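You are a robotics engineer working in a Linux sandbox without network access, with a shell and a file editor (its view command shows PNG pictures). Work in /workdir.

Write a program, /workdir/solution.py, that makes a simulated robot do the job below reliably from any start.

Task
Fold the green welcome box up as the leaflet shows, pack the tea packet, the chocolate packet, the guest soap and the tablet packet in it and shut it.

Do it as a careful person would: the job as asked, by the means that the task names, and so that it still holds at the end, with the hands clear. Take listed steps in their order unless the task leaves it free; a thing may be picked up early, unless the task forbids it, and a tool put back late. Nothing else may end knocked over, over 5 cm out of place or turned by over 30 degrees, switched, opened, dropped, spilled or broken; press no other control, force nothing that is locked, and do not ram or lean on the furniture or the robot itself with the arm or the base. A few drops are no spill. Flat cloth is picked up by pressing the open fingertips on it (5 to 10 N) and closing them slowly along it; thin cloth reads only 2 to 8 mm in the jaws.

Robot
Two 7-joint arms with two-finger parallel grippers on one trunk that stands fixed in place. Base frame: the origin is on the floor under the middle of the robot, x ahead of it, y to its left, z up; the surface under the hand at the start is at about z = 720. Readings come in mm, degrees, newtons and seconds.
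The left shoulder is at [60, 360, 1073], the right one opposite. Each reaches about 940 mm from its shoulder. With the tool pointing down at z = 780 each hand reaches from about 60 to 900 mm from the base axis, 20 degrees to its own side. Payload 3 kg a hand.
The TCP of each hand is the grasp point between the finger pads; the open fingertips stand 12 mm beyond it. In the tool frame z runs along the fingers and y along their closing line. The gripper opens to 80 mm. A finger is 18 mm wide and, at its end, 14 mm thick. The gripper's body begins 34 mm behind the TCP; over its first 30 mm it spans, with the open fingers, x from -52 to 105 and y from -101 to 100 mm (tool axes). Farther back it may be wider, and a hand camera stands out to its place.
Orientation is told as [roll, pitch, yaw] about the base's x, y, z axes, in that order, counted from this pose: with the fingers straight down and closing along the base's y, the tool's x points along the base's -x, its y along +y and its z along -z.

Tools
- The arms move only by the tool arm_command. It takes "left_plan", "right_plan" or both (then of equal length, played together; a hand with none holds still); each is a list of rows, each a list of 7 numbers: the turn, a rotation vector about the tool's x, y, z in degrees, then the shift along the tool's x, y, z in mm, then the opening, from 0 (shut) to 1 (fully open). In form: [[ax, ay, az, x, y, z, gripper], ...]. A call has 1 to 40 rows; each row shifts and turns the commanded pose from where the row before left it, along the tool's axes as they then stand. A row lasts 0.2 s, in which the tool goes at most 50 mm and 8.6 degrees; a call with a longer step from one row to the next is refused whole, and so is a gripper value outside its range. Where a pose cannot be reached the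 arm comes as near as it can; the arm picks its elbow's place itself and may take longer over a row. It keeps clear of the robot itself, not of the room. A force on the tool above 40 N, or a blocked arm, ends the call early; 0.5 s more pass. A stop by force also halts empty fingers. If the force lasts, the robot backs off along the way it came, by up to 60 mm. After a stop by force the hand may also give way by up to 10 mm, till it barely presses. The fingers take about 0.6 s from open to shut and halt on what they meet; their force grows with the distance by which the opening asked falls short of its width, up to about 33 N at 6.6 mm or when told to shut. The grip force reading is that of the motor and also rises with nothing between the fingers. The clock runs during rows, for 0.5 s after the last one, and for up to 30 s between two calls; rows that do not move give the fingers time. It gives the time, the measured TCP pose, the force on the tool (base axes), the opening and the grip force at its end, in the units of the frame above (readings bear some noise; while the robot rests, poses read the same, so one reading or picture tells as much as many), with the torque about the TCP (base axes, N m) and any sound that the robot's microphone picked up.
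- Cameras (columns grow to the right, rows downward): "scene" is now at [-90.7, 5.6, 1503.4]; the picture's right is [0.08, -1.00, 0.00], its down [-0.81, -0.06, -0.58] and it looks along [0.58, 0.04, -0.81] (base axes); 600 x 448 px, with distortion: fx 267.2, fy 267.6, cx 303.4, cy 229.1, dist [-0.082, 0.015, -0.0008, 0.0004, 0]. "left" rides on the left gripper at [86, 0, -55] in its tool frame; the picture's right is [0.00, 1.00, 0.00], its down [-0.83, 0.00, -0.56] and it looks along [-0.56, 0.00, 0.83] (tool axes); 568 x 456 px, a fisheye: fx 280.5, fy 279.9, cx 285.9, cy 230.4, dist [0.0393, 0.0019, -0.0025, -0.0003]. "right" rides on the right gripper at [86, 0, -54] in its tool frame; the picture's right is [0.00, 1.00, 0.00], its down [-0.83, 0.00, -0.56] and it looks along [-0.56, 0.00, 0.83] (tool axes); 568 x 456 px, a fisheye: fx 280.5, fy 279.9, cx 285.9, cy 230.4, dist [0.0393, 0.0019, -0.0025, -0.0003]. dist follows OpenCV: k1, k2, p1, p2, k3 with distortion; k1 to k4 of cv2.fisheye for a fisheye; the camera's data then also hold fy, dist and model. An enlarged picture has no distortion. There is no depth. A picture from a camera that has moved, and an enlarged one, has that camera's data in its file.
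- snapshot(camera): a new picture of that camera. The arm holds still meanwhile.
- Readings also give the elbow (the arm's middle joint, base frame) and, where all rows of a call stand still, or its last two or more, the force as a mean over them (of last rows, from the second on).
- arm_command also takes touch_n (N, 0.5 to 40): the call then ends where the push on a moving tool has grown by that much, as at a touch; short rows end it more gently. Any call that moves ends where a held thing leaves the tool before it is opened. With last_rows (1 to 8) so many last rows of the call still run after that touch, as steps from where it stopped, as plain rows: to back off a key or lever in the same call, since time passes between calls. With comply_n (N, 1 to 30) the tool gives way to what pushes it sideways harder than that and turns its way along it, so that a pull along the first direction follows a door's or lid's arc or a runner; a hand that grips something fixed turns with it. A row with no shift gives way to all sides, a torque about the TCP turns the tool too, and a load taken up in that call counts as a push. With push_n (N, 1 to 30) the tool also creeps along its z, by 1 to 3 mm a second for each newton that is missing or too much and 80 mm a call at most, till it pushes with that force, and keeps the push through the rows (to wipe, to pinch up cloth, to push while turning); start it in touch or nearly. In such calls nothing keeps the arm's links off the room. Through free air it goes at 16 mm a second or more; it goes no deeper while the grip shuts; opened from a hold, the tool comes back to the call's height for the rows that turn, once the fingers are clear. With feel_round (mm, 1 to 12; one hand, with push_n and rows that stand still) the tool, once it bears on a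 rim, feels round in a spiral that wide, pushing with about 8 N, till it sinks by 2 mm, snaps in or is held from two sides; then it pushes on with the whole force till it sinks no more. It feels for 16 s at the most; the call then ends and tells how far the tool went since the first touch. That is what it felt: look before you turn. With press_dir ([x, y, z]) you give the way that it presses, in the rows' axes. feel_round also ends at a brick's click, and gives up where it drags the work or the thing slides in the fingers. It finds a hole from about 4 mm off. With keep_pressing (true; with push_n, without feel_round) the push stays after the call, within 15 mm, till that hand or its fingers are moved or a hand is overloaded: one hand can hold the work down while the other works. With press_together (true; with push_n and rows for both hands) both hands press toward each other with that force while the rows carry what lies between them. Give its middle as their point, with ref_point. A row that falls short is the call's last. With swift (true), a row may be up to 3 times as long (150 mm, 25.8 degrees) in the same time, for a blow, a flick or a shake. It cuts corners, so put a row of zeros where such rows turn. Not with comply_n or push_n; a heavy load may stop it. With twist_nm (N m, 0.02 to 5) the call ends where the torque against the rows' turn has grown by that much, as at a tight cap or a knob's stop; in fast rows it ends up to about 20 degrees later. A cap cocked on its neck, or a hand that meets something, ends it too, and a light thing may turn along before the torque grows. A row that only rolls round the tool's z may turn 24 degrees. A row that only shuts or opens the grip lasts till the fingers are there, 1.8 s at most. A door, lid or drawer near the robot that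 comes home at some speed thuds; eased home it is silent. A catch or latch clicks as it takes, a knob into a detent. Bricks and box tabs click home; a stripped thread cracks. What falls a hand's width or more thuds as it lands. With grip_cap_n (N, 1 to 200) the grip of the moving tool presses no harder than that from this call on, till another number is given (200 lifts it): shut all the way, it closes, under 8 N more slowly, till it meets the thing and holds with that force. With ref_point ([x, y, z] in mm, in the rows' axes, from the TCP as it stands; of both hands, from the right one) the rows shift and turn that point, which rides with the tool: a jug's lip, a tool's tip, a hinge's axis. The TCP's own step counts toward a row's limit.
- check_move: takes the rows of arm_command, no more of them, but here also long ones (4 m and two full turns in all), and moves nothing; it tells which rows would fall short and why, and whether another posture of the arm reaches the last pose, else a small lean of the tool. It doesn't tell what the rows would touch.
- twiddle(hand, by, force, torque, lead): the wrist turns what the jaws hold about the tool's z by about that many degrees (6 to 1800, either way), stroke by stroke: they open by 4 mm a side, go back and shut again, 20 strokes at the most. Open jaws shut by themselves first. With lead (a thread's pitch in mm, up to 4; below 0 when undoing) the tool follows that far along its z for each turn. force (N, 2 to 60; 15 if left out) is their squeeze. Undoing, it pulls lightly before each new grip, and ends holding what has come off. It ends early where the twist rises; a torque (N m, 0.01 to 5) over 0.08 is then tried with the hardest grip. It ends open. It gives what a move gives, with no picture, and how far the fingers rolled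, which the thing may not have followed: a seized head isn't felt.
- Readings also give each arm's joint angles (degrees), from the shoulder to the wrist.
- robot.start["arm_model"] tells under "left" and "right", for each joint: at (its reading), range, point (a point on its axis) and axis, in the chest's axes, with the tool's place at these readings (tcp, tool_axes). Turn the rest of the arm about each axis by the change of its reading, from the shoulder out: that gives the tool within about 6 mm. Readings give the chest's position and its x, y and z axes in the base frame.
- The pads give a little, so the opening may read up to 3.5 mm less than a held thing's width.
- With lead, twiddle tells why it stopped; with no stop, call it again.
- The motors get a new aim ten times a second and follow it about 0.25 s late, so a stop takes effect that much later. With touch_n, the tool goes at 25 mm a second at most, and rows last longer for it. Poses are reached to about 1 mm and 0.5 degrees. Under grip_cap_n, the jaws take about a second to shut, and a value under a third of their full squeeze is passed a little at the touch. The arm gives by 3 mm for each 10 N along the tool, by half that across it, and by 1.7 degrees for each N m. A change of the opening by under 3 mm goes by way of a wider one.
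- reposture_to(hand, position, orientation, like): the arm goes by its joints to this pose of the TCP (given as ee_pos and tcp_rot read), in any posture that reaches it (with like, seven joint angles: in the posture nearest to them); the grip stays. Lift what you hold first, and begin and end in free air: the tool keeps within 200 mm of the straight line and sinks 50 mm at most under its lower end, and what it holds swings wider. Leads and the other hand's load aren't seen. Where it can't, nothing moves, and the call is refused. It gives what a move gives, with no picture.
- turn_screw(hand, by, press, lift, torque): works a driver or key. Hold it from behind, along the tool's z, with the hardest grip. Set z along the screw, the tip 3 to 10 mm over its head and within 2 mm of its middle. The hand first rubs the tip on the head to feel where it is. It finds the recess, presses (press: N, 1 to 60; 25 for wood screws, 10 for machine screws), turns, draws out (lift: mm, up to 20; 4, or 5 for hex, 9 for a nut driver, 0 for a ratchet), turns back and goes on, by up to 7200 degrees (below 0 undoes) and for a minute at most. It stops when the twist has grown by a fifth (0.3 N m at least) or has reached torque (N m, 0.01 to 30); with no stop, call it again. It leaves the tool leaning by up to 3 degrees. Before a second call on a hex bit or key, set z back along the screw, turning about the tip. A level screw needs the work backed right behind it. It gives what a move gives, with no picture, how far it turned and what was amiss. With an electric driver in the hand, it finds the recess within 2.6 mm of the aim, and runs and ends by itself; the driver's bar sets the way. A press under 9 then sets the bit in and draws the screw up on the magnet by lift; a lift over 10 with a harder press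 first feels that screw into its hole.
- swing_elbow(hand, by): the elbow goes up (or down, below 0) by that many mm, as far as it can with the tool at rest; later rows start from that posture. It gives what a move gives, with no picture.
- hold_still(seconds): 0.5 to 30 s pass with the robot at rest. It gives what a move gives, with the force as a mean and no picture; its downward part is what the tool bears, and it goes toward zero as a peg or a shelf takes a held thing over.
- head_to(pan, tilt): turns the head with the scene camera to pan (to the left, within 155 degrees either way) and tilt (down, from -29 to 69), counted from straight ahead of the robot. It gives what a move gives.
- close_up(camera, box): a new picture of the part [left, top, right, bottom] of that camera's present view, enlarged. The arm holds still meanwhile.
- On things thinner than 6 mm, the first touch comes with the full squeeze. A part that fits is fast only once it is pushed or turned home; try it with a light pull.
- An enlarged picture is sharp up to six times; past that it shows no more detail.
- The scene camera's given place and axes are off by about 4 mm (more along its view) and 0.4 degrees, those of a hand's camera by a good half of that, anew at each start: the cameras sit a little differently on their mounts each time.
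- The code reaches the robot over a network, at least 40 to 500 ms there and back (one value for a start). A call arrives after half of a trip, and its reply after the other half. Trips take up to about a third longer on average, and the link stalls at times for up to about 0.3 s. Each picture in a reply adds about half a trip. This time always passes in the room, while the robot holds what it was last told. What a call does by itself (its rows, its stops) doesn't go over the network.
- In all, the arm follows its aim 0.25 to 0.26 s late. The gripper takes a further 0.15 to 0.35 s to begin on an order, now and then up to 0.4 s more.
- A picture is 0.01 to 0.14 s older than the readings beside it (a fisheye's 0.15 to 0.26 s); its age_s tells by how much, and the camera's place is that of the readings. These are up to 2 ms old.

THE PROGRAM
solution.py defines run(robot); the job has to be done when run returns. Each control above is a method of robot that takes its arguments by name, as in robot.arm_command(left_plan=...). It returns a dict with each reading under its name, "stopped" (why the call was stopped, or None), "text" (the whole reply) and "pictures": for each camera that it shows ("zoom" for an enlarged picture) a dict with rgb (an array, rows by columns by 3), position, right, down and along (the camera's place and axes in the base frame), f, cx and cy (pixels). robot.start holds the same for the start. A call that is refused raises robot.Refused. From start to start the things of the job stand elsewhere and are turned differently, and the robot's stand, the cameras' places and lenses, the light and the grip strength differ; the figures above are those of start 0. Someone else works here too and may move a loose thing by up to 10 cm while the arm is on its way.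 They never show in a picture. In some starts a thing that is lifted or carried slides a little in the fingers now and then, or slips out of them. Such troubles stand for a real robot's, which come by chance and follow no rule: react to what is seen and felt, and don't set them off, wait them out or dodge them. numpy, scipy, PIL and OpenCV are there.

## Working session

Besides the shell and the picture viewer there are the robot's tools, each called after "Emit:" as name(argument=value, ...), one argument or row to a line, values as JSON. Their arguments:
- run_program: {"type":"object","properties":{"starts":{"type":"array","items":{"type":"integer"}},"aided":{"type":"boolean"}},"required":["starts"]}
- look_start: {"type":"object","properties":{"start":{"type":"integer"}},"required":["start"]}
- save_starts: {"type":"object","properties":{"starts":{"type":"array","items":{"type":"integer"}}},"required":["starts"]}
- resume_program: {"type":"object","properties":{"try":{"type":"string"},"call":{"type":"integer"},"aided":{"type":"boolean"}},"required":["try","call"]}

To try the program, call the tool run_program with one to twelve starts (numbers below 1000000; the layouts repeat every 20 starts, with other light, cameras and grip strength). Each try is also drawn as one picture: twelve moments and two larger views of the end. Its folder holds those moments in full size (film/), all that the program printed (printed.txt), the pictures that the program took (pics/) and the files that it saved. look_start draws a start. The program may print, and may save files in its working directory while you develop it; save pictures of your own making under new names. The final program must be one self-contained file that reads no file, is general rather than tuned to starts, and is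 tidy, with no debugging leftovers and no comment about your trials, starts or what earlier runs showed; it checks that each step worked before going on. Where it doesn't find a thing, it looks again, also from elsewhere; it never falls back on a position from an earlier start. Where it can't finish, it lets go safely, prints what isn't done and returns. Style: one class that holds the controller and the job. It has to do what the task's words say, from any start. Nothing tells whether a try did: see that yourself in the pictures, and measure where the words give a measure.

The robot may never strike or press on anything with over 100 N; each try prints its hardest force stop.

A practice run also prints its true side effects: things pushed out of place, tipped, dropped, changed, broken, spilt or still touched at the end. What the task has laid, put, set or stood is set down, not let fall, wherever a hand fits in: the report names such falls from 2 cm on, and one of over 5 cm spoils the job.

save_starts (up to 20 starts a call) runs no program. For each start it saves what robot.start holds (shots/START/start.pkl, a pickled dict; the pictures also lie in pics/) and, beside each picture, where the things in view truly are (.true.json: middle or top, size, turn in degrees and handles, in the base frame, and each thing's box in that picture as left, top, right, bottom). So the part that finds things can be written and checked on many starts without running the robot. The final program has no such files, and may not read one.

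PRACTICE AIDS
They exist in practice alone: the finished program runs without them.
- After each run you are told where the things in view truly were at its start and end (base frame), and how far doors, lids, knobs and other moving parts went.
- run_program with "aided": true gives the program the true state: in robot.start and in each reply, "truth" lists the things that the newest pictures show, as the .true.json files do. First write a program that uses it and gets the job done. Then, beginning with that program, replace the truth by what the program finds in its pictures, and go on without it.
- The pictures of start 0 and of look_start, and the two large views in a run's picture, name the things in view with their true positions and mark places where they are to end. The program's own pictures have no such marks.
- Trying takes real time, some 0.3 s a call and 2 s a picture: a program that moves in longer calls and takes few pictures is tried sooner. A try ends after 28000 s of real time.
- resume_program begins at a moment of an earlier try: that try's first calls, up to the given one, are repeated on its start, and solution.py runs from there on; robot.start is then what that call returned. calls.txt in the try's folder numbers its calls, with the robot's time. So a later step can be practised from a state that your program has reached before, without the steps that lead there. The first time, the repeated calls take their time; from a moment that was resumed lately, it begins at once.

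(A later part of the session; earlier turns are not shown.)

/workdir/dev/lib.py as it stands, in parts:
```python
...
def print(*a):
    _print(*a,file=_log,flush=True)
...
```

```bash
cd /workdir/dev; for f in e19 e20 e21 e22 e23 e24 e31 e39 e41 e42 e44 e45 e46 e47 geom; do echo "#### $f"; cat $f.py; done
```

```text
#### e19
def run(robot):
    b=Bot(robot); B=Box(365.04,24.62,1.42); H,P=Rr,L
    Z=lambda n:(zoomat(b,B.P(0,0,20),75,n))
    b.by(P,[-3,0,8],v=4)
    T=B.T(-90); off=(0,14,12); v=24; N=10
    b.move({P:[B.pose((-119,v,4),T,off)+(0,),S]}); b.sync(P); r=b.by(P,[0,0,-8],v=.8,touch_n=1.5); z0=b.meas(P)[0][2]
    press(b,H,B,26,(-5,0))
    b.by(P,B.R@A(2,0,0.3),v=1); pd=list(T.T@B.R@A(1,0,0))
    b.move({P:[S]*5},push_n=N,press_dir=pd,log='push'); b.angles()
    p0=b.cmd[P][0].copy()
    b.move({P:[(p0+B.R@A(58.5*(1-cos(a)),0,58.5*sin(a)),None,None) for a in steps(0,24,3)]},push_n=N,press_dir=pd,log='lift'); b.angles(); print(b.F(H))
    b.move({P:[(p0+B.R@A(-7,0,12),None,None),S]},v=8,log='back'); b.angles(); b.sync(P)
    b.move({P:[(p0+B.R@A(-4,0,1.5),None,None),(p0+B.R@A(-1,0,1.5),None,None),S]},v=8,log='re'); b.angles(); b.sync(P)
    b.move({P:[S]*4},push_n=8,press_dir=pd,log='push'); b.angles()
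    p0=b.cmd[P][0].copy()
    b.move({P:[(p0+B.R@A(58.5*(cos(7)-cos(a)),0,58.5*(sin(a)-sin(7))),None,None) for a in steps(7,45,4)]},push_n=8,press_dir=pd,log='lift2'); b.angles(); print(b.F(H))
    T=B.T(0,pitch=1); off=(-9,0,12)
    b.move({P:[B.pose((-126,v,22),B.T(-90),(0,14,12))+(None,),B.pose((-122,0,12),T,off)+(.3,),S]},v=15,log='re'); b.angles(); b.sync(P)
    if b.truth['front wall']['now']<16: return
    def pt(a):
        al=np.interp(a,[25,70],[0,25]); Ta=B.T(0,pitch=-al)
        w=lambda r:A(-56.5-r*cos(a)-1.5*sin(a),0,1.5+r*sin(a)-1.5*cos(a))
        tip=w(45) if a>90-al else w(58.5)+13.5*A(sin(al),0,-cos(al))
        tip[2]=max(tip[2],3)
        return B.pose(tip,Ta,off)+(None,)
    a0=24
    for a,wait in ((65,0),(90,8),(107,0)):
        b.move({P:[pt(t) for t in steps(a0,a,6)]},v=8,log=''); still(b,P,4,f'to{a}'); b.angles()
        if wait: b.note(robot.hold_still(seconds=wait)); still(b,P,4); b.angles()
        a0=a-35
        b.move({P:[pt(t) for t in steps(a,a0,11)]},v=10); b.angles()
    b.note(robot.hold_still(seconds=3)); b.angles(); joints(b)
#### e20
def run(robot):
    b=Bot(robot); B=Box(365.04,24.62,1.42); H,P=Rr,L
    off=(-9,0,12)
    def pt(a):
        al=np.interp(a,[15,60],[0,25]); Ta=B.T(0,pitch=-al)
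        w=lambda r:A(-56.5-r*cos(a)-1.5*sin(a),0,1.5+r*sin(a)-1.5*cos(a))
        tip=w(45) if a>90-al else w(58.5)+13.5*A(sin(al),0,-cos(al))
        tip[2]=max(tip[2],3)
        return B.pose(tip,Ta,off)+(None,)
    b.move({P:[B.pose((-118,0,4),B.T(0),off)+(None,)]},v=8)
    a0=15
    for a,wait,back in ((65,0,20),(90,8,40),(110,0,45),(125,0,50)):
        r=b.move({P:[pt(t) for t in steps(a0,a,6)]},v=8,log=''); still(b,P,4,f'to{a}'); b.angles()
        if r['stopped']: break
        if wait: b.note(robot.hold_still(seconds=wait)); still(b,P,4); b.angles()
        a0=back
        b.move({P:[pt(t) for t in steps(a,a0,11)]},v=10); still(b,P,3); b.angles()
    b.note(robot.hold_still(seconds=3)); b.angles(); joints(b)
#### e21
def run(robot):
    b=Bot(robot); B=Box(365.9,24.62,1.42); H,P=Rr,L
    off=(-9,0,12)
    b.by(H,[0,0,40]); b.sync(H)
    TH=B.T(yaw=90,roll=15); oH=(9,0,12)
    b.move({H:[B.pose((40,-120,120),B.T(yaw=150,pitch=15),oH)+(1,),B.pose((0,-180,30),TH,oH)+(1,)]},log='hgo'); b.sync(H); joints(b)
    hold(b,H,B,(0,-180),TH,oH,n=24,want=(-2,0))
    def pt(a,v=-40):
        al=np.interp(a,[15,60,120,170],[0,25,25,10]); Ta=B.T(0,pitch=-al)
        w=lambda r:A(-56.5-r*cos(a)-1.5*sin(a),v,1.5+r*sin(a)-1.5*cos(a))
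        tip=w(45) if a>90-al else w(58.5)+13.5*A(sin(al),0,-cos(al))
        tip[2]=max(tip[2],3)
        if a>180-al: tip[2]+=18*sin(a-180+al)
        return B.pose(tip,Ta,off)+(0,)
    a0=50
    b.move({P:[pt(a0)]},v=15); b.sync(P)
    for a,wait,back in ((145,0,65),(163,0,75),(163,15,75),(176,0,80)):
        r=b.move({P:[pt(t) for t in steps(a0,a,8)]},v=8,log='',touch_n=None) if 0 else b.move({P:[pt(t) for t in steps(a0,a,8)]},v=8,log='')
        still(b,P,3,f'to{a}'); b.angles()
        if r['stopped']: break
        if wait: b.note(robot.hold_still(seconds=wait)); still(b,P,3); b.angles()
        a0=back
        b.move({P:[pt(t) for t in steps(a,a0,11)]},v=10); still(b,P,3); b.angles()
    b.note(robot.hold_still(seconds=15)); b.angles(); joints(b)
#### e22
def run(robot):
    b=Bot(robot); B=Box(374,24,-1); H,P=Rr,L
    off=(-9,0,12)
    press(b,H,B,24,(-2,0))
    def pt(a,v=-40):
        al=np.interp(a,[15,60,120,170],[0,25,25,10]); Ta=B.T(0,pitch=-al)
        w=lambda r:A(-56.5-r*cos(a)-1.5*sin(a),v,1.5+r*sin(a)-1.5*cos(a))
        tip=w(45) if a>90-al else w(58.5)+13.5*A(sin(al),0,-cos(al))
        tip[2]=max(tip[2],3)
        if a>180-al: tip[2]+=18*sin(a-180+al)
        return B.pose(tip,Ta,off)+(0,)
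    b.move({P:[pt(t) for t in steps(138,66,11)]},v=10); still(b,P,3); b.angles(); b.sync(P)
    b.note(robot.hold_still(seconds=10)); b.angles()
    a0=66
    for a,wait,back in ((139,30,72),(139,60,76)):
        r=b.move({P:[pt(t) for t in steps(a0,a,8)]},v=8,log='')
        still(b,P,3,f'to{a}'); b.angles()
        if r['stopped']: break
        for k in range(wait//30): b.note(robot.hold_still(seconds=30)); still(b,P,3); b.angles()
        a0=back
        b.move({P:[pt(t) for t in steps(a,a0,11)]},v=10); still(b,P,3); b.angles()
    b.note(robot.hold_still(seconds=15)); b.angles(); joints(b)
#### e23
def run(robot):
    b=Bot(robot); B=Box(374,23.3,-.5); H,P=Rr,L
    b.by(P,[-50,0,15],v=10); b.by(P,[0,0,60]); b.sync(P); b.angles()
    b.by(H,[0,0,14],v=5); b.sync(H)
    TH=B.T(yaw=90,roll=20); oH=(9,0,12)
    b.move({H:[B.pose((0,-190,12),TH,oH)+(1,)],P:[B.pose((270,-30,100),B.T(0),(9,0,12))+(.55,)]}); b.sync(H); b.sync(P)
    ls=(59,109.5,52.4); rel=lambda a:A(.82,.2)*min(a,16)
    ed=lambda a:chain(a,rel(a),ls)
    path=[(220.9-ed(a)[0][0],ed(a)[0][1]) for a in np.arange(0,16.1,1.)]
    p2,pose,rho=edge_lift(b,P,B,(277.4,-22),(-1,0),B.T(0),-1,2.8,24,path,between=lambda:hold(b,H,B,(0,-190),TH,oH,n=27,want=(2,0)),W=60)
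    a1=np.interp(24,[q[1] for q in path],np.arange(0,16.1,1.)); q=B.R.T@(p2-B.o); u0=q[0]-ed(a1)[0][0]; print('a1',a1,'u0',u0)
    def pt(a):
        (u,z),th=ed(a); d=A(cos(th),0,sin(th)); tip=A(u0+u,q[1],z)
        ov=np.interp(a,[a1,35,45,70],[24-q[2],11,11,20])
        tip=tip+(A(0,0,-ov) if th<90 else -ov*d)
        return pose(B.P(*tip),np.interp(a,[50,80],[rho,0]))
    a0=a1
    for a in (12,20,30,45,70,110,130,136):
        r=b.move({P:[pt(t) for t in steps(a0,a,2 if a<50 else 4)]},v=15,log=f'to{a}'); b.angles(); a0=a
        if r['stopped']: return
    b.note(robot.hold_still(seconds=3)); b.angles()
    b.move({P:[pt(t) for t in steps(136,60,6)]},v=30,log='back'); b.angles(); b.by(P,[0,0,40]); b.angles(); joints(b)
#### e24
def run(robot):
    b=Bot(robot); B=Box(373,23.3,-.5); H,P=Rr,L
    ls=(59,109.5,52.4); rel=lambda a:A(.8,.2)*min(a,14)
    ed=lambda a:chain(a,rel(a),ls)
    Q=b.cmd[P][1]; c2=A(9,-44,12); p2=b.cmd[P][0]+Q@c2; n=B.R@A(-1,0,0)
    q=B.R.T@(p2-B.o); aa=np.arange(0,20,.5); a1=np.interp(q[2]+10,[ed(a)[0][1] for a in aa],aa); u0=q[0]-ed(a1)[0][0]; print(q,a1,u0)
    def pt(a,R=Q):
        (u,z),th=ed(a); d=A(cos(th),0,sin(th)); tip=A(np.interp(a,[60,80],[u0,56.5])+u,q[1],z); ov=np.interp(a,[60,80],[10,18])
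        tip=tip+(A(0,0,-ov) if th<90 else -ov*d)
        return (B.P(*tip)-R@c2,R,None)
    a0=a1
    for a in (20,35,62,100,139):
        r=b.move({P:[pt(t) for t in steps(a0,a,2 if a<40 else 4)]},v=15,log=f'to{a}'); b.angles(); a0=a
        print('  c2',B.R.T@(b.meas(P)[0]+Q@c2-B.o),B.R.T@(A(*b.truth['tuck flap']['handles'][0])-B.o))
        if r['stopped']: return
    b.note(robot.hold_still(seconds=5)); b.angles()
    b.move({P:[pt(t) for t in steps(136,58,6)]},v=30,log='back'); b.angles(); b.by(P,[0,0,40]); b.angles(); joints(b)
#### e31
def run(robot):
    b=Bot(robot); B=Box(373,23.3,-.5); H,P=Rr,L
    b.by(P,[0,0,25]); b.by(P,[-40,250,0]); b.sync(P)
    unpress(b,H)
    b.move({H:[mp(B,-1,(0,200,110),0,20,-90,(9,0,12),1),pinch_pose(B,-1,85,100,.6)]},log='H'); b.sync(H)
    b.move({H:[pinch_pose(B,-1,85,24,.6)]},v=15); b.go(H,g=0,log='pinch'); b.angles()
    B=Box(465,0,0)
    b.move({H:[pinch_pose(B,-1,85,24,0),S]},v=15,log='shift'); b.sync(H); b.move({H:[pinch_pose(B,-1,85,24,0),S]},v=15,log='shift'); b.angles()
    b.go(H,g=.6); b.move({H:[pinch_pose(B,-1,85,100,.6),mp(B,-1,(-30,180,110),0,10,-90,g=1)]}); b.angles(); b.sync(H)
    side_hold(b,B,-1); ears(b,B,1); unpress(b,H); b.by(H,[0,-20,90]); b.sync(H)
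    side_hold(b,B,1); ears(b,B,-1); unpress(b,P); b.by(P,[0,20,90]); b.angles()
#### e39
def run(robot):
    b=Bot(robot); B=Box(465,-1.7,0); sg=-1; P=Rr; H=L
    release(b,Rr); b.by(Rr,[0,-120,60]); b.by(L,[0,0,120])
    r=wall_pinch(b,B,1); side_lift(b,B,-1); b.by(P,[0,-20,80])
    down=lambda:list(b.cmd[H][1].T@A(0,0,-1))
    b.move({H:[S]*3},push_n=3,press_dir=down())
    b.move({H:[wall_pose(B,1,84,r,0),S]},v=3,w=4,log='swing'); b.angles()
    b.go(P,g=0); repost(b,P,mp(B,sg,(60,200,260)),[20,15,10,130,0,40,20])
    b.move({P:[mp(B,sg,(160,50,260)),mp(B,sg,(160,50,190))]}); b.move({P:[mp(B,sg,(54,50,195)),S]},v=15); b.angles()
    b.move({H:[wall_pose(B,1,91.5,r,0),S,S]},v=3,w=3,log='swing'); b.angles(); print(b.last['left_wrist_torque'])
    press(b,H,B,16,(0,0)); b.angles(); print(b.last['left_wrist_torque'])
    b.move({P:[mp(B,sg,(100,50,195))]},v=8); b.angles(); b.move({P:[mp(B,sg,(110,50,260)),mp(B,sg,(0,200,260))]}); b.angles()
    if b.truth['back wall']['now']>85: roll(b,B,sg)
    zoomat(b,B.P(0,0,30),60,'end')
#### e41
def run(robot):
    b=Bot(robot); B=Box(465.3,-1,0); sg=-1; P=Rr; H=L
    release(b,H)
    r,v=wall_pinch(b,B,1,76); t=b.truth['green welcome box']['centre']; dy=t[1]-B.o[1]; B=Box(465.3,t[1],0); v-=dy
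    brace(b,B,1,r,v)
    if b.truth['back wall']['now']>85: roll3(b,B,sg)
    zoomat(b,B.P(0,0,30),60,'end')
#### e42
def run(robot):
    b=Bot(robot); B=Box(468,0,0)
    release(b,L); b.by(L,[0,60,100]); b.go(L,A(400,250,980),rz(100)@b.cmd[L][1]); b.go(L,A(420,400,1040)); joints(b)
    repost0(b,L,(A(420,400,1040),R0),[0,-20,0,150,0,50,0]); b.angles()
    plain_pinch(b,B,-1)
    roll4(b,B,1,33)
    if b.truth['left outer wall']['now']>85: wing(b,B,1)
    zoomat(b,B.P(0,0,30),60,'end')
#### e44
def run(robot):
    b=Bot(robot); B=Box(468,0,0); b.g[Rr]=0
    for n,c,sz,y in (('tea packet',(620,201,731),(70,50,22),140),('chocolate packet',(545,311,728),(80,42,17),-176),('guest soap',(633,-224,729),(62,40,19),-53),('tablet packet',(549,-246,729),(78,34,18),156)):
        b.truth.setdefault(n,dict(centre=c,size=sz,yaw=y,t=0))
    release(b,Rr); home(b,Rr); home(b,L); b.angles()
    if b.truth['left outer wall']['now']<85: return
    for sg,names in ((1,('tea packet','chocolate packet')),(-1,('guest soap','tablet packet'))):
        h=HAND[sg]; repost0(b,h,(home(b,h),R0),[10,-15,-5,149,0,45,10]); b.go(h,g=1)
        z=3
        for n in names: pack(b,B,n,sg,z); z+=b.truth[n]['size'][2]
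        home(b,h)
    b.angles(); zoomat(b,B.P(0,0,30),60,'packed'); t=b.truth['green welcome box']; B=Box(*t['centre'][:2],0)
    plain_pinch(b,B,-1); flap(b,B,1); wing(b,B,1,False); home(b,L); release(b,Rr); home(b,Rr); b.angles()
    t=b.truth['green welcome box']; B=Box(*t['centre'][:2],0)
    plain_pinch(b,B,1); wing(b,B,-1); home(b,Rr); release(b,L); home(b,L); b.angles()
    zoomat(b,B.P(0,0,60),60,'end')
#### e45
def run(robot):
    b=Bot(robot); B=Box(468,0,0)
    mid_pinch(b,B,1); wing(b,B,-1); home(b,Rr); mid_off(b,B,1); home(b,L); b.angles()
    if b.truth['right lid wing']['now']<60: return
    B=boxnow(b); guide(b,B)
    zoomat(b,B.P(0,0,60),60,'end')
#### e46
def run(robot):
    b=Bot(robot); B=Box(468,1,0)
    guide2(b,B)
    zoomat(b,B.P(0,0,60),60,'end')
#### e47
def run(robot):
    b=Bot(robot); B=Box(471,1,0)
    tuck2(b,B,1,41.5,40)
    b.by(Rr,[15,0,0],v=8); b.by(Rr,[10,0,100]); home(b,Rr); home(b,L); b.note(b.r.hold_still(seconds=10)); b.angles()
    zoomat(b,B.P(0,0,60),40,'end')
#### geom
import numpy as np, cv2
from lib import *
def mirror(P,su=1,sv=1): return [(su*u,sv*v) for u,v in P]
def rect(u0,u1,v0,v1): return [(u0,v0),(u1,v0),(u1,v1),(u0,v1)]
EAR=[(59,95),(59,145.5),(98,145.5),(112,122),(112,95)]
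WING=[(118,87),(122,100),(130,111),(140,120),(150,127),(160,133),(163,135),(198,135),(215,87)]
PAN={'front':(None,'u',-56.5,rect(-114.9,-56.5,-95.5,95.5)),'back':(None,'u',56.5,rect(56.5,115.5,-95.5,95.5)),
 'lid':('back','u',115.5,rect(115.5,225,-86,86)),'flap':('lid','u',225,rect(225,277.4,-81,81))}
for n,s in (('L',1),('R',-1)):
    PAN['fe'+n]=('front','v',95*s,mirror(EAR,-1,s)); PAN['be'+n]=('back','v',95*s,mirror(EAR,1,s)); PAN['w'+n]=('lid','v',87*s,mirror(WING,1,s))
    PAN['o'+n]=(None,'v',98.3*s,rect(-56.5,56.5,98.3*s,157.4*s)); PAN['t'+n]=('o'+n,'v',157.4*s,rect(-52.5,52.5,157.4*s,164.15*s)); PAN['i'+n]=('t'+n,'v',164.15*s,rect(-52,52,164.15*s,221*s))
def samp(P,d=2.):
    P=np.array(P,float); out=[]
    for a,b in zip(P,np.roll(P,-1,0)): out+=list(np.linspace(a,b,int(np.linalg.norm(b-a)/d)+2))
    lo,hi=P.min(0),P.max(0)
    out+=[(u,v) for u in np.arange(lo[0],hi[0],4) for v in np.arange(lo[1],hi[1],4) if cv2.pointPolygonTest(P.astype(np.float32),(float(u),float(v)),False)>0]
    return np.c_[np.array(out),np.full(len(out),1.5)]
PTS={k:samp(p[3]) for k,p in PAN.items()}
def frames(ang):
    F={None:(np.eye(3),np.zeros(3))}
    for k,(par,ax,c,_) in PAN.items():
        a=ang.get(k,0)*np.sign(c); R=ry(-a) if ax=='u' else rx(a); o=A(c,0,1.5) if ax=='u' else A(0,c,1.5)
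        Rp,tp=F[par]; F[k]=(Rp@R,Rp@(o-R@o)+tp)
    return F
def parts(w):
    h=w/2; out={'body':(-32,32,-101,101,-100,-34),'block':(-52,-30,-18,18,-100,-44),'cam':(70,105,-15,15,-75,-40),'arm':(30,80,-15,15,-100,-60),'wrist':(-50,50,-50,50,-260,-100)}
    for n,s in (('+',1),('-',-1)):
        out['tip'+n]=(-9,9,*sorted((s*h,s*(h+14))),-6.5,12); out['shank'+n]=(-10.5,10.5,*sorted((s*(h+3),s*(h+24))),-34,-6.5)
    return out
def clear(p,R,g,ang,lim=8,skip=()):
    F=frames(ang); out={}; p=p-A(0,0,720)
    for n,bx in parts(80*g).items():
        lo,hi=A(*bx[0::2]),A(*bx[1::2]); c,e=(lo+hi)/2,(hi-lo)/2
        z=p[2]+R[2]@c-np.abs(R[2])@e
        if z<lim: out[n+'/table']=round(z,1)
        for k,P in PTS.items():
            if k in skip: continue
            q=np.abs((P@F[k][0].T+F[k][1]-p)@R-c)-e; d=(np.linalg.norm(np.maximum(q,0),axis=1)+np.minimum(q.max(1),0)).min()-1.5
            if d<lim: out[n+'/'+k]=round(d,1)
    return {k:float(v) for k,v in out.items()}
def push(p,R,g,ang,k,a0,a1=150):
    """smallest angle >= a0 of panel k at which it is clear of the fingers"""
    for a in np.arange(a0,a1,1.):
        c=clear(p,R,g,dict(ang,**{k:a}),0,[x for x in PTS if x!=k])
        if not any(x.endswith('/'+k) for x in c): return a
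    return a1
```

View /workdir/start0/pics/000_scene.png

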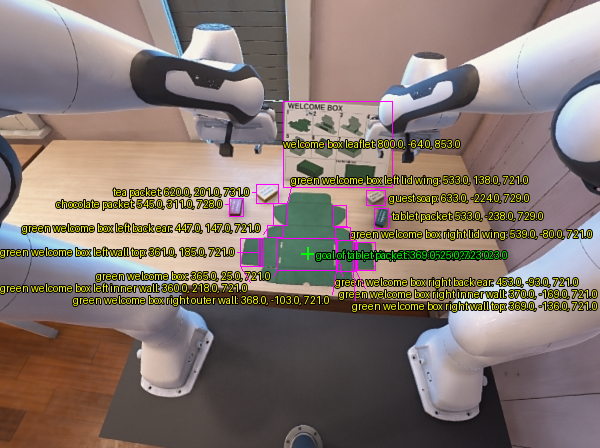

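```bash
cd /workdir/dev; cat map.py; cat cat.py; cat ../shots/3/pics/000_scene.true.json | head -c 3500; cat ../shots/3/pics/000_scene.json; python3 map.py
```

```text
import pickle,json,cv2,numpy as np
from lib import *
from PIL import Image
ims=[]
for n in range(20):
    s=pickle.load(open(f'../shots/{n}/start.pkl','rb')); c=s['pictures']['scene']
    xs=np.arange(1000,150,-2.5); ys=np.arange(560,-560,-2.5); X,Y=np.meshgrid(xs,ys,indexing='ij')
    q=project(c,np.c_[X.ravel(),Y.ravel(),np.full(X.size,720)]).astype(np.float32).reshape(*X.shape,2)
    im=cv2.remap(c['rgb'],q[...,0],q[...,1],cv2.INTER_CUBIC).copy()
    px=lambda x,y:(int((560-y)/2.5),int((1000-x)/2.5))
    for x in (300,400,500,600,700): cv2.line(im,px(x,560),px(x,520),(255,0,0),1)
    cv2.circle(im,px(465,0),2,(255,0,0),-1)
    T={}
    for cam in ('scene','left','right'):
        t=json.load(open(f'../shots/{n}/pics/000_{cam}.true.json'))
        for x in (t if isinstance(t,list) else t['things']): T[x['name']]=x
    for k,x in T.items():
        if 'packet' in k or 'soap' in k or 'leaflet' in k:
            r=cv2.boxPoints((tuple(x['centre'][:2]),tuple(x['size'][:2]),x['yaw'])); cv2.polylines(im,[np.array([px(*p) for p in r])],True,(255,0,255),1)
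    cv2.putText(im,str(n),(5,20),0,.7,(255,255,0),2); ims.append(im)
    l=T.get('welcome box leaflet'); print(n,s['head pan, tilt'],c['position'],s['left_ee_pos'],s['right_ee_pos'],l and (l['centre'],l['yaw']),T['green welcome box']['foot_top_z'])
Image.fromarray(np.vstack([np.hstack(ims[i:i+4]) for i in range(0,20,4)])).save('../all.png')
import sys,glob
from PIL import Image
d=sorted(glob.glob('/workdir/runs/*'))[-1] if len(sys.argv)<2 or not sys.argv[1].isdigit() else glob.glob('/workdir/runs/%s_*'%sys.argv[1])[0]
pats=[a for a in sys.argv[1:] if not a.isdigit()] or ['']
fs=[f for f in sorted(glob.glob(d+'/[0-9][0-9]_*.png')) if any(p in f.split('/')[-1] for p in pats)]
ims=[Image.open(f) for f in fs]; n=len(ims); c=min(n,3 if n!=4 else 2); w,h=(600,456) if n<=6 else (450,342)
if n>9: c=4
o=Image.new('RGB',(c*w,-(-n//c)*h))
for i,m in enumerate(ims): m.thumbnail((w,h)); o.paste(m,(i%c*w,i//c*h))
o.save('/workdir/all.png'); print([f.split('/')[-1] for f in fs])
{"time_s": 0.0, "things": [{"name": "green welcome box", "centre": [447.0, 24.0, 721.0], "size": [196.0, 113.0, 3.0], "yaw": -6.0, "tilt": 0, "foot_top_z": [720.0, 723.0], "box": [269, 225, 308, 275]}, {"name": "tea packet", "centre": [718.0, 220.0, 731.0], "size": [70.0, 50.0, 22.0], "yaw": 105.0, "tilt": 0, "foot_top_z": [720.0, 742.0], "box": [229, 183, 249, 199]}, {"name": "green welcome box inside", "top": [448.0, 28.0, 723.0], "size": [152.0, 86.0], "yaw": -6.0}, {"name": "chocolate packet", "centre": [698.0, 352.0, 728.0], "size": [80.0, 42.0, 17.0], "yaw": 2.0, "tilt": 0, "foot_top_z": [720.0, 737.0], "box": [197, 188, 210, 205]}, {"name": "guest soap", "centre": [469.0, -322.0, 729.0], "size": [62.0, 40.0, 19.0], "yaw": 5.0, "tilt": 0, "foot_top_z": [720.0, 739.0], "box": [382, 230, 400, 248]}, {"name":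 "tablet packet", "centre": [593.0, -278.0, 729.0], "size": [78.0, 34.0, 18.0], "yaw": 77.0, "tilt": 0, "foot_top_z": [720.0, 738.0], "box": [360, 206, 383, 219]}, {"name": "green welcome box lid", "centre": [465.0, 194.0, 721.0], "moves": "turns", "axis": [0.99, -0.1, 0.0], "pivot": [459.0, 139.0, 721.0], "now": -0.0, "shut_open": [90.0, 0.0], "box": [217, 225, 259, 269]}, {"name": "green welcome box tuck flap", "centre": [473.0, 274.0, 721.0], "handles": [[475.0, 292.0, 721.0]], "moves": "turns", "axis": [0.99, -0.1, 0.0], "pivot": [471.0, 248.0, 721.0], "now": -0.0, "shut_open": [90.0, 0.0], "box": [203, 225, 229, 266]}, {"name": "green welcome box right lid wing", "centre": [573.0, 183.0, 721.0], "handles": [[595.0, 193.0, 721.0]], "moves": "turns", "axis": [-0.1, -0.99, 0.0], "pivot": [551.0, 183.0, 721.0], "now": 0.0, "shut_open": [90.0, 0.0], "box": [231, 214, 258, 226]}, {"name": "green welcome box back wall", "centre": [456.0, 110.0, 721.0], "moves": "turns", "axis": [0.99, -0.1, 0.0], "pivot": [453.0, 81.0, 721.0], "now": -0.0, "shut_open": [90.0, 0.0], "box": [249, 225, 276, 272]}, {"name": "green welcome box left lid wing", "centre": [357.0, 206.0, 721.0], "handles": [[338.0, 220.0, 721.0]], "moves": "turns", "axis": [0.1, 0.99, 0.0], "pivot": [378.0, 201.0, 721.0], "now": 0.0, "shut_open": [90.0, 0.0], "box": [219, 266, 250, 282]}, {"name": "green welcome box right back ear", "centre": [575.0, 96.0, 721.0], "handles": [[594.0, 90.0, 721.0]], "moves": "turns", "axis": [-0.1, -0.99, 0.0], "pivot": [551.0, 101.0, 721.0], "now": 0.0, "shut_open": [90.0, 0.0], "box": [260, 213, 277, 225]}, {"name": "green welcome box right front ear", "centre": [558.0, -72.0, 721.0], "handles": [[578.0, -70.0, 721.0]], "moves": "turns", "axis": [-0.1, -0.99, 0.0], "pivot": [533.0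, -72.0, 721.0], "now": -0.0, "shut_open": [90.0, 0.0], "box": [309, 216, 325, 228]}, {"name": "green welcome box left back ear", "centre": [337.0, 121.0, 721.0], "handles": [[317.0, 119.0, 721.0]], "moves": "turns", "axis": [0.1, 0.99, 0.0], "pivot": [362.0, 120.0, 721.0], "now": 0.0, "shut_open": [90.0, 0.0], "box": [249, 271, 268, 288]}, {"name": "green welcome box front wall", "centre": [439.0, -61.0, 721.0], "moves": "turns", "axis": [-0.99, 0.1, 0.0], "pivot": [442.0, -32.0, 721.0], "now": 0.0, "shut_open": [90.0, 0.0], "box": [304, 227, 325, 276]}, {"name": "green welcome box right outer wall", "centre": [575.0, 11.0, 721.0], "moves": "turns", "axis": [-0.1, -0.99, 0.0], "pivot": [545.0, 14.0, 721.0], "now": -0.0, "shut_open": [90.0, 0.0], "box": [276, 212, 310, 226]}]}{"position": [-87.9, -2.5, 1506.7], "right": [-0.0315, -0.9995, 0.0], "down": [-0.7855, 0.0248, -0.6184], "along": [0.6181, -0.0195, -0.7859], "f": 285.6, "cx": 303.4, "cy": 229.1, "fy": 286.0, "dist": [-0.082, 0.015, -0.0008, 0.0004, 0], "model": "radial", "age_s": 0.116}0 [4.3, 54.4] [ -90.7    5.6 1503.4] [477.6, 215.4, 1058.6] [573.0, -228.4, 987.8] ([800.0, -64.0, 853.0], -91.0) [720.0, 723.0]
1 [-0.3, 55.2] [ -91.4   -0.4 1502.4] [552.1, 281.8, 958.1] [561.1, -121.9, 1003.8] ([769.0, -225.0, 853.0], -104.0) [720.0, 723.0]
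2 [5.2, 54.0] [ -90.4    6.7 1503.9] [462.3, 286.1, 1022.4] [630.5, -138.4, 1036.2] ([794.0, -136.0, 853.0], -86.0) [720.0, 723.0]
3 [-1.8, 51.8] [ -87.9   -2.5 1506.7] [485.0, 195.3, 969.8] [565.9, -176.6, 986.3] None [720.0, 723.0]
4 [-5.6, 51.4] [ -87.9   -7.5 1507.3] [553.6, 163.9, 957.3] [471.2, -225.3, 977.2] None [720.0, 723.0]
5 [2.1, 50.7] [ -86.9    2.8 1508.2] [469.2, 263.9, 1054.2] [539.5, -146.6, 1049.7] None [720.0, 723.0]
6 [3.2, 51.6] [ -87.8    4.2 1507. ] [594.3, 275.7, 962.0] [660.2, -196.7, 1004.1] ([834.0, -119.0, 853.0], -89.0) [720.0, 723.0]
7 [4.7, 48.7] [ -85.2    6.5 1511. ] [525.8, 347.6, 983.1] [513.0, -152.8, 986.5] None [720.0, 723.0]
8 [0.7, 53.0] [ -89.2    0.8 1505.2] [593.6, 177.2, 972.6] [611.1, -243.8, 1011.0] ([870.0, -160.0, 853.0], -89.0) [720.0, 723.0]
9 [3.8, 53.9] [ -90.2    4.9 1504. ] [678.7, 135.2, 1053.6] [561.9, -292.4, 1043.9] None [720.0, 723.0]
10 [4.9, 53.5] [ -89.9    6.3 1504.5] [554.7, 345.8, 954.3] [534.0, -85.5, 1020.1] None [720.0, 723.0]
11 [0.0, 52.1] [ -88.2    0.  1506.4] [591.8, 282.2, 1012.0] [566.3, -176.2, 983.9] None [720.0, 723.0]
12 [2.3, 48.7] [ -85.1    3.2 1511. ] [509.4, 277.9, 1015.3] [519.6, -141.0, 1010.8] None [720.0, 723.0]
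13 [1.8, 49.8] [ -86.1    2.5 1509.5] [544.5, 186.2, 1046.2] [527.4, -262.7, 1029.6] None [720.0, 723.0]
14 [-2.7, 50.5] [ -86.8   -3.6 1508.6] [587.0, 250.9, 1054.1] [644.4, -221.7, 970.0] ([915.0, -136.0, 853.0], -89.0) [720.0, 723.0]
15 [7.7, 53.5] [ -90.3   10.  1504.6] [430.6, 296.1, 1003.9] [493.3, -148.5, 977.8] None [720.0, 723.0]
16 [8.4, 51.5] [ -88.5   11.2 1507.1] [556.7, 307.3, 1042.0] [654.0, -219.5, 976.2] ([859.0, -94.0, 853.0], -91.0) [720.0, 723.0]
17 [-6.2, 51.9] [ -88.5   -8.3 1506.6] [544.4, 183.6, 953.1] [514.0, -236.9, 981.0] None [720.0, 723.0]
18 [9.9, 50.0] [ -87.3   13.4 1509.2] [447.6, 290.4, 1017.6] [505.1, -144.6, 1002.8] None [720.0, 723.0]
19 [-4.5, 52.7] [ -89.1   -5.9 1505.5] [499.2, 153.3, 958.8] [503.3, -324.5, 955.8] None [720.0, 723.0]
```

View /workdir/all.png

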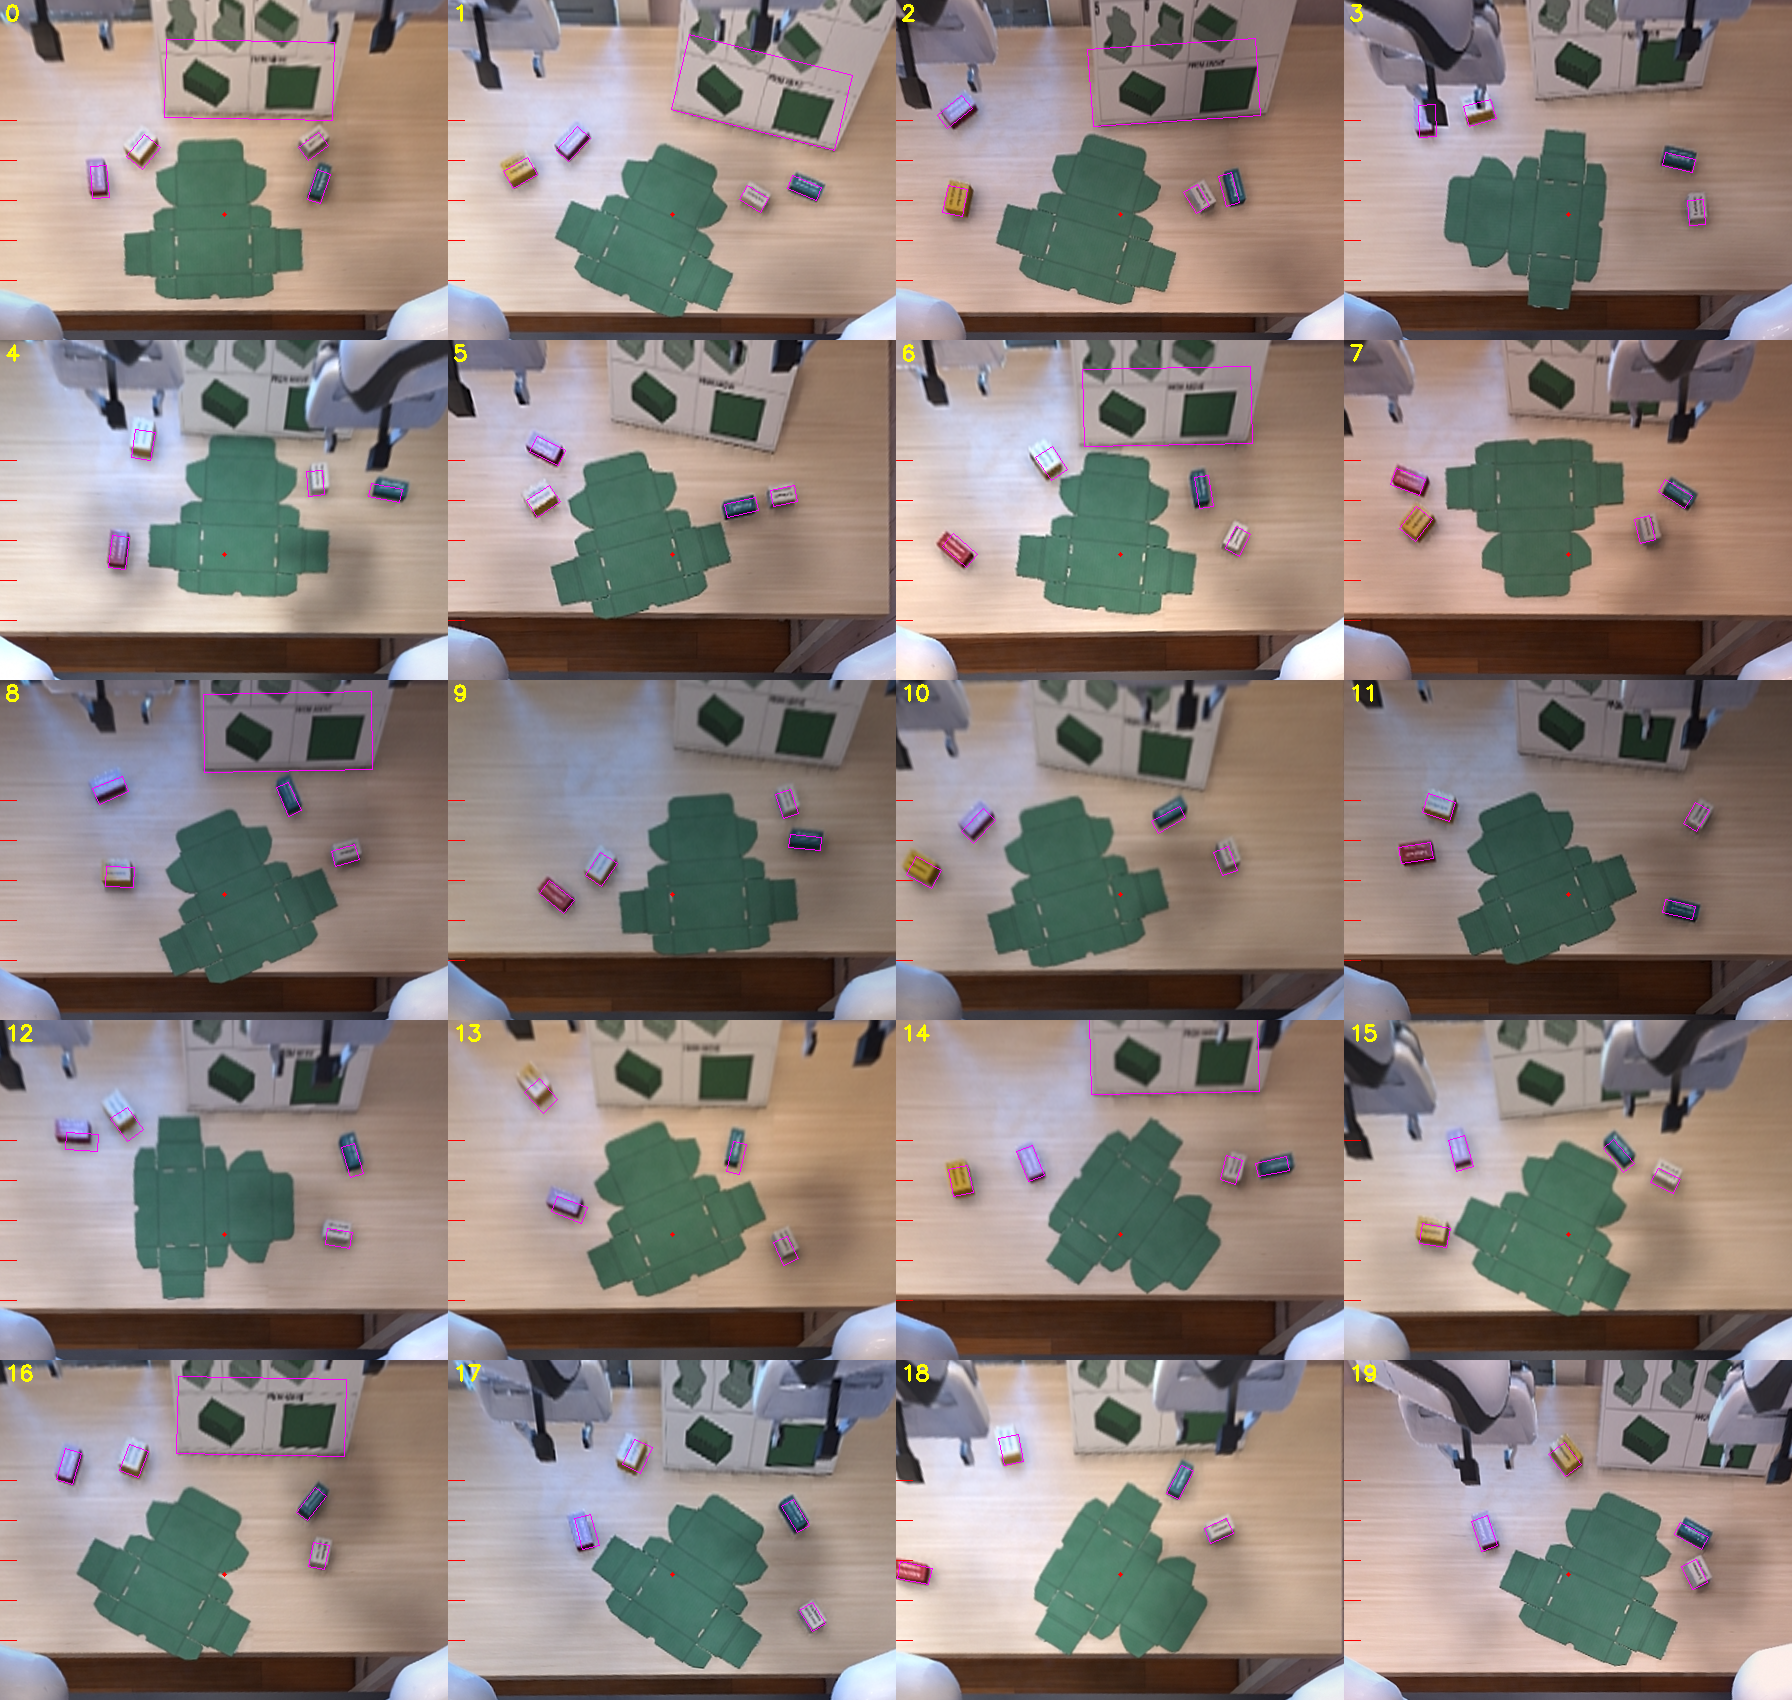

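```bash
cd /workdir; ls runs | tail -45 | tr '\n' ' '; ls runs/*/[0-9][0-9]_*.pkl | tail -60 | tr '\n' ' '; ls runs/078*/ runs/078*/pics | head -40
```

```text
033_start0 034_start0 035_start0 036_start0 037_start0 038_start0 039_start0 040_start0 041_start0 042_start0 043_start0 044_start0 045_start0 046_start0 047_start0 048_start0 049_start0 050_start0 051_start0 052_start0 053_start0 054_start0 055_start0 056_start0 057_start0 058_start0 059_start0 060_start0 061_start0 062_start0 063_start0 064_start0 065_start0 066_start0 067_start0 068_start0 069_start0 070_start0 071_start0 072_start0 073_start0 074_start0 075_start0 076_start0 078_start0 runs/006_start0/05_110.pkl runs/006_start0/06_130.pkl runs/007_start0/01_up.pkl runs/007_start0/02_60.pkl runs/007_start0/03_90.pkl runs/007_start0/04_110.pkl runs/007_start0/05_130.pkl runs/008_start0/01_up.pkl runs/009_start0/01_up.pkl runs/010_start0/01_up.pkl runs/010_start0/02_45.pkl runs/010_start0/03_60.pkl runs/010_start0/04_90.pkl runs/010_start0/05_110.pkl runs/010_start0/06_130.pkl runs/011_start0/01_end.pkl runs/012_start0/01_end.pkl runs/013_start0/01_fail.pkl runs/014_start0/01_fail.pkl runs/015_start0/01_fail.pkl runs/016_start0/01_fail.pkl runs/017_start0/01_fail.pkl runs/020_start0/01_fail.pkl runs/021_start0/01_fail.pkl runs/023_start0/01_fail.pkl runs/025_start0/01_fail.pkl runs/026_start0/01_fail.pkl runs/050_start0/01_shut.pkl runs/050_start0/02_open.pkl runs/051_start0/01_open.pkl runs/052_start0/01_brace.pkl runs/055_start0/01_l.pkl runs/055_start0/02_lz.pkl runs/055_start0/03_sc.pkl runs/055_start0/04_r.pkl runs/055_start0/05_l2.pkl runs/055_start0/06_lz2.pkl runs/056_start0/01_end.pkl runs/057_start0/01_end.pkl runs/058_start0/01_p.pkl runs/059_start0/01_end.pkl runs/060_start0/01_end.pkl runs/061_start0/01_end.pkl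 runs/062_start0/01_end.pkl runs/063_start0/01_end.pkl runs/064_start0/01_end.pkl runs/065_start0/01_end.pkl runs/066_start0/01_end.pkl runs/067_start0/01_end.pkl runs/068_start0/01_wing.pkl runs/068_start0/02_end.pkl runs/070_start0/01_packed.pkl runs/070_start0/02_end.pkl runs/072_start0/01_packed.pkl runs/072_start0/02_end.pkl runs/073_start0/01_end.pkl runs/074_start0/01_end.pkl runs/075_start0/01_end.pkl runs/076_start0/01_end.pkl runs/078_start0/01_end.pkl runs/078_start0/:
01_end.pkl
01_end.png
calls.txt
film
film.png
log.txt
pics
printed.txt
solution.py

runs/078_start0/pics:
426_scene.json
426_scene.png
427_zoom.json
427_zoom.png
```

```bash
cd /workdir; python3 -c "
from PIL import Image
fs=['runs/059_start0/01_end.png','runs/072_start0/01_packed.png','runs/075_start0/01_end.png','runs/078_start0/01_end.png']
o=Image.new('RGB',(1400,1050))
for i,f in enumerate(fs):
    m=Image.open(f); print(m.size); m=m.resize((700,525)); o.paste(m,(i%2*700,i//2*525))
o.save('all.png')"; cat runs/078_start0/pics/427_zoom.json; cat runs/078_start0/pics/426_scene.json; tail -5 runs/078_start0/calls.txt | cut -c1-200
```

```text
(600, 447)
(600, 447)
(600, 447)
(600, 447)
{"position": [-90.7, 5.6, 1503.4], "right": [0.0754, -0.9972, 0.0], "down": [-0.8104, -0.0613, -0.5827], "along": [0.581, 0.044, -0.8127], "f": 1984.6, "cx": 198.2, "cy": 298.7, "age_s": 0.036}{"position": [-90.7, 5.6, 1503.4], "right": [0.0754, -0.9972, 0.0], "down": [-0.8104, -0.0613, -0.5827], "along": [0.581, 0.044, -0.8127], "f": 267.2, "cx": 303.4, "cy": 229.1, "fy": 267.6, "dist": [-0.082, 0.015, -0.0008, 0.0004, 0], "model": "radial", "age_s": 0.039}372 755.9 s arm_command
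373 759.0 s arm_command
374 769.7 s hold_still
375 769.8 s snapshot
376 770.1 s close_up
```

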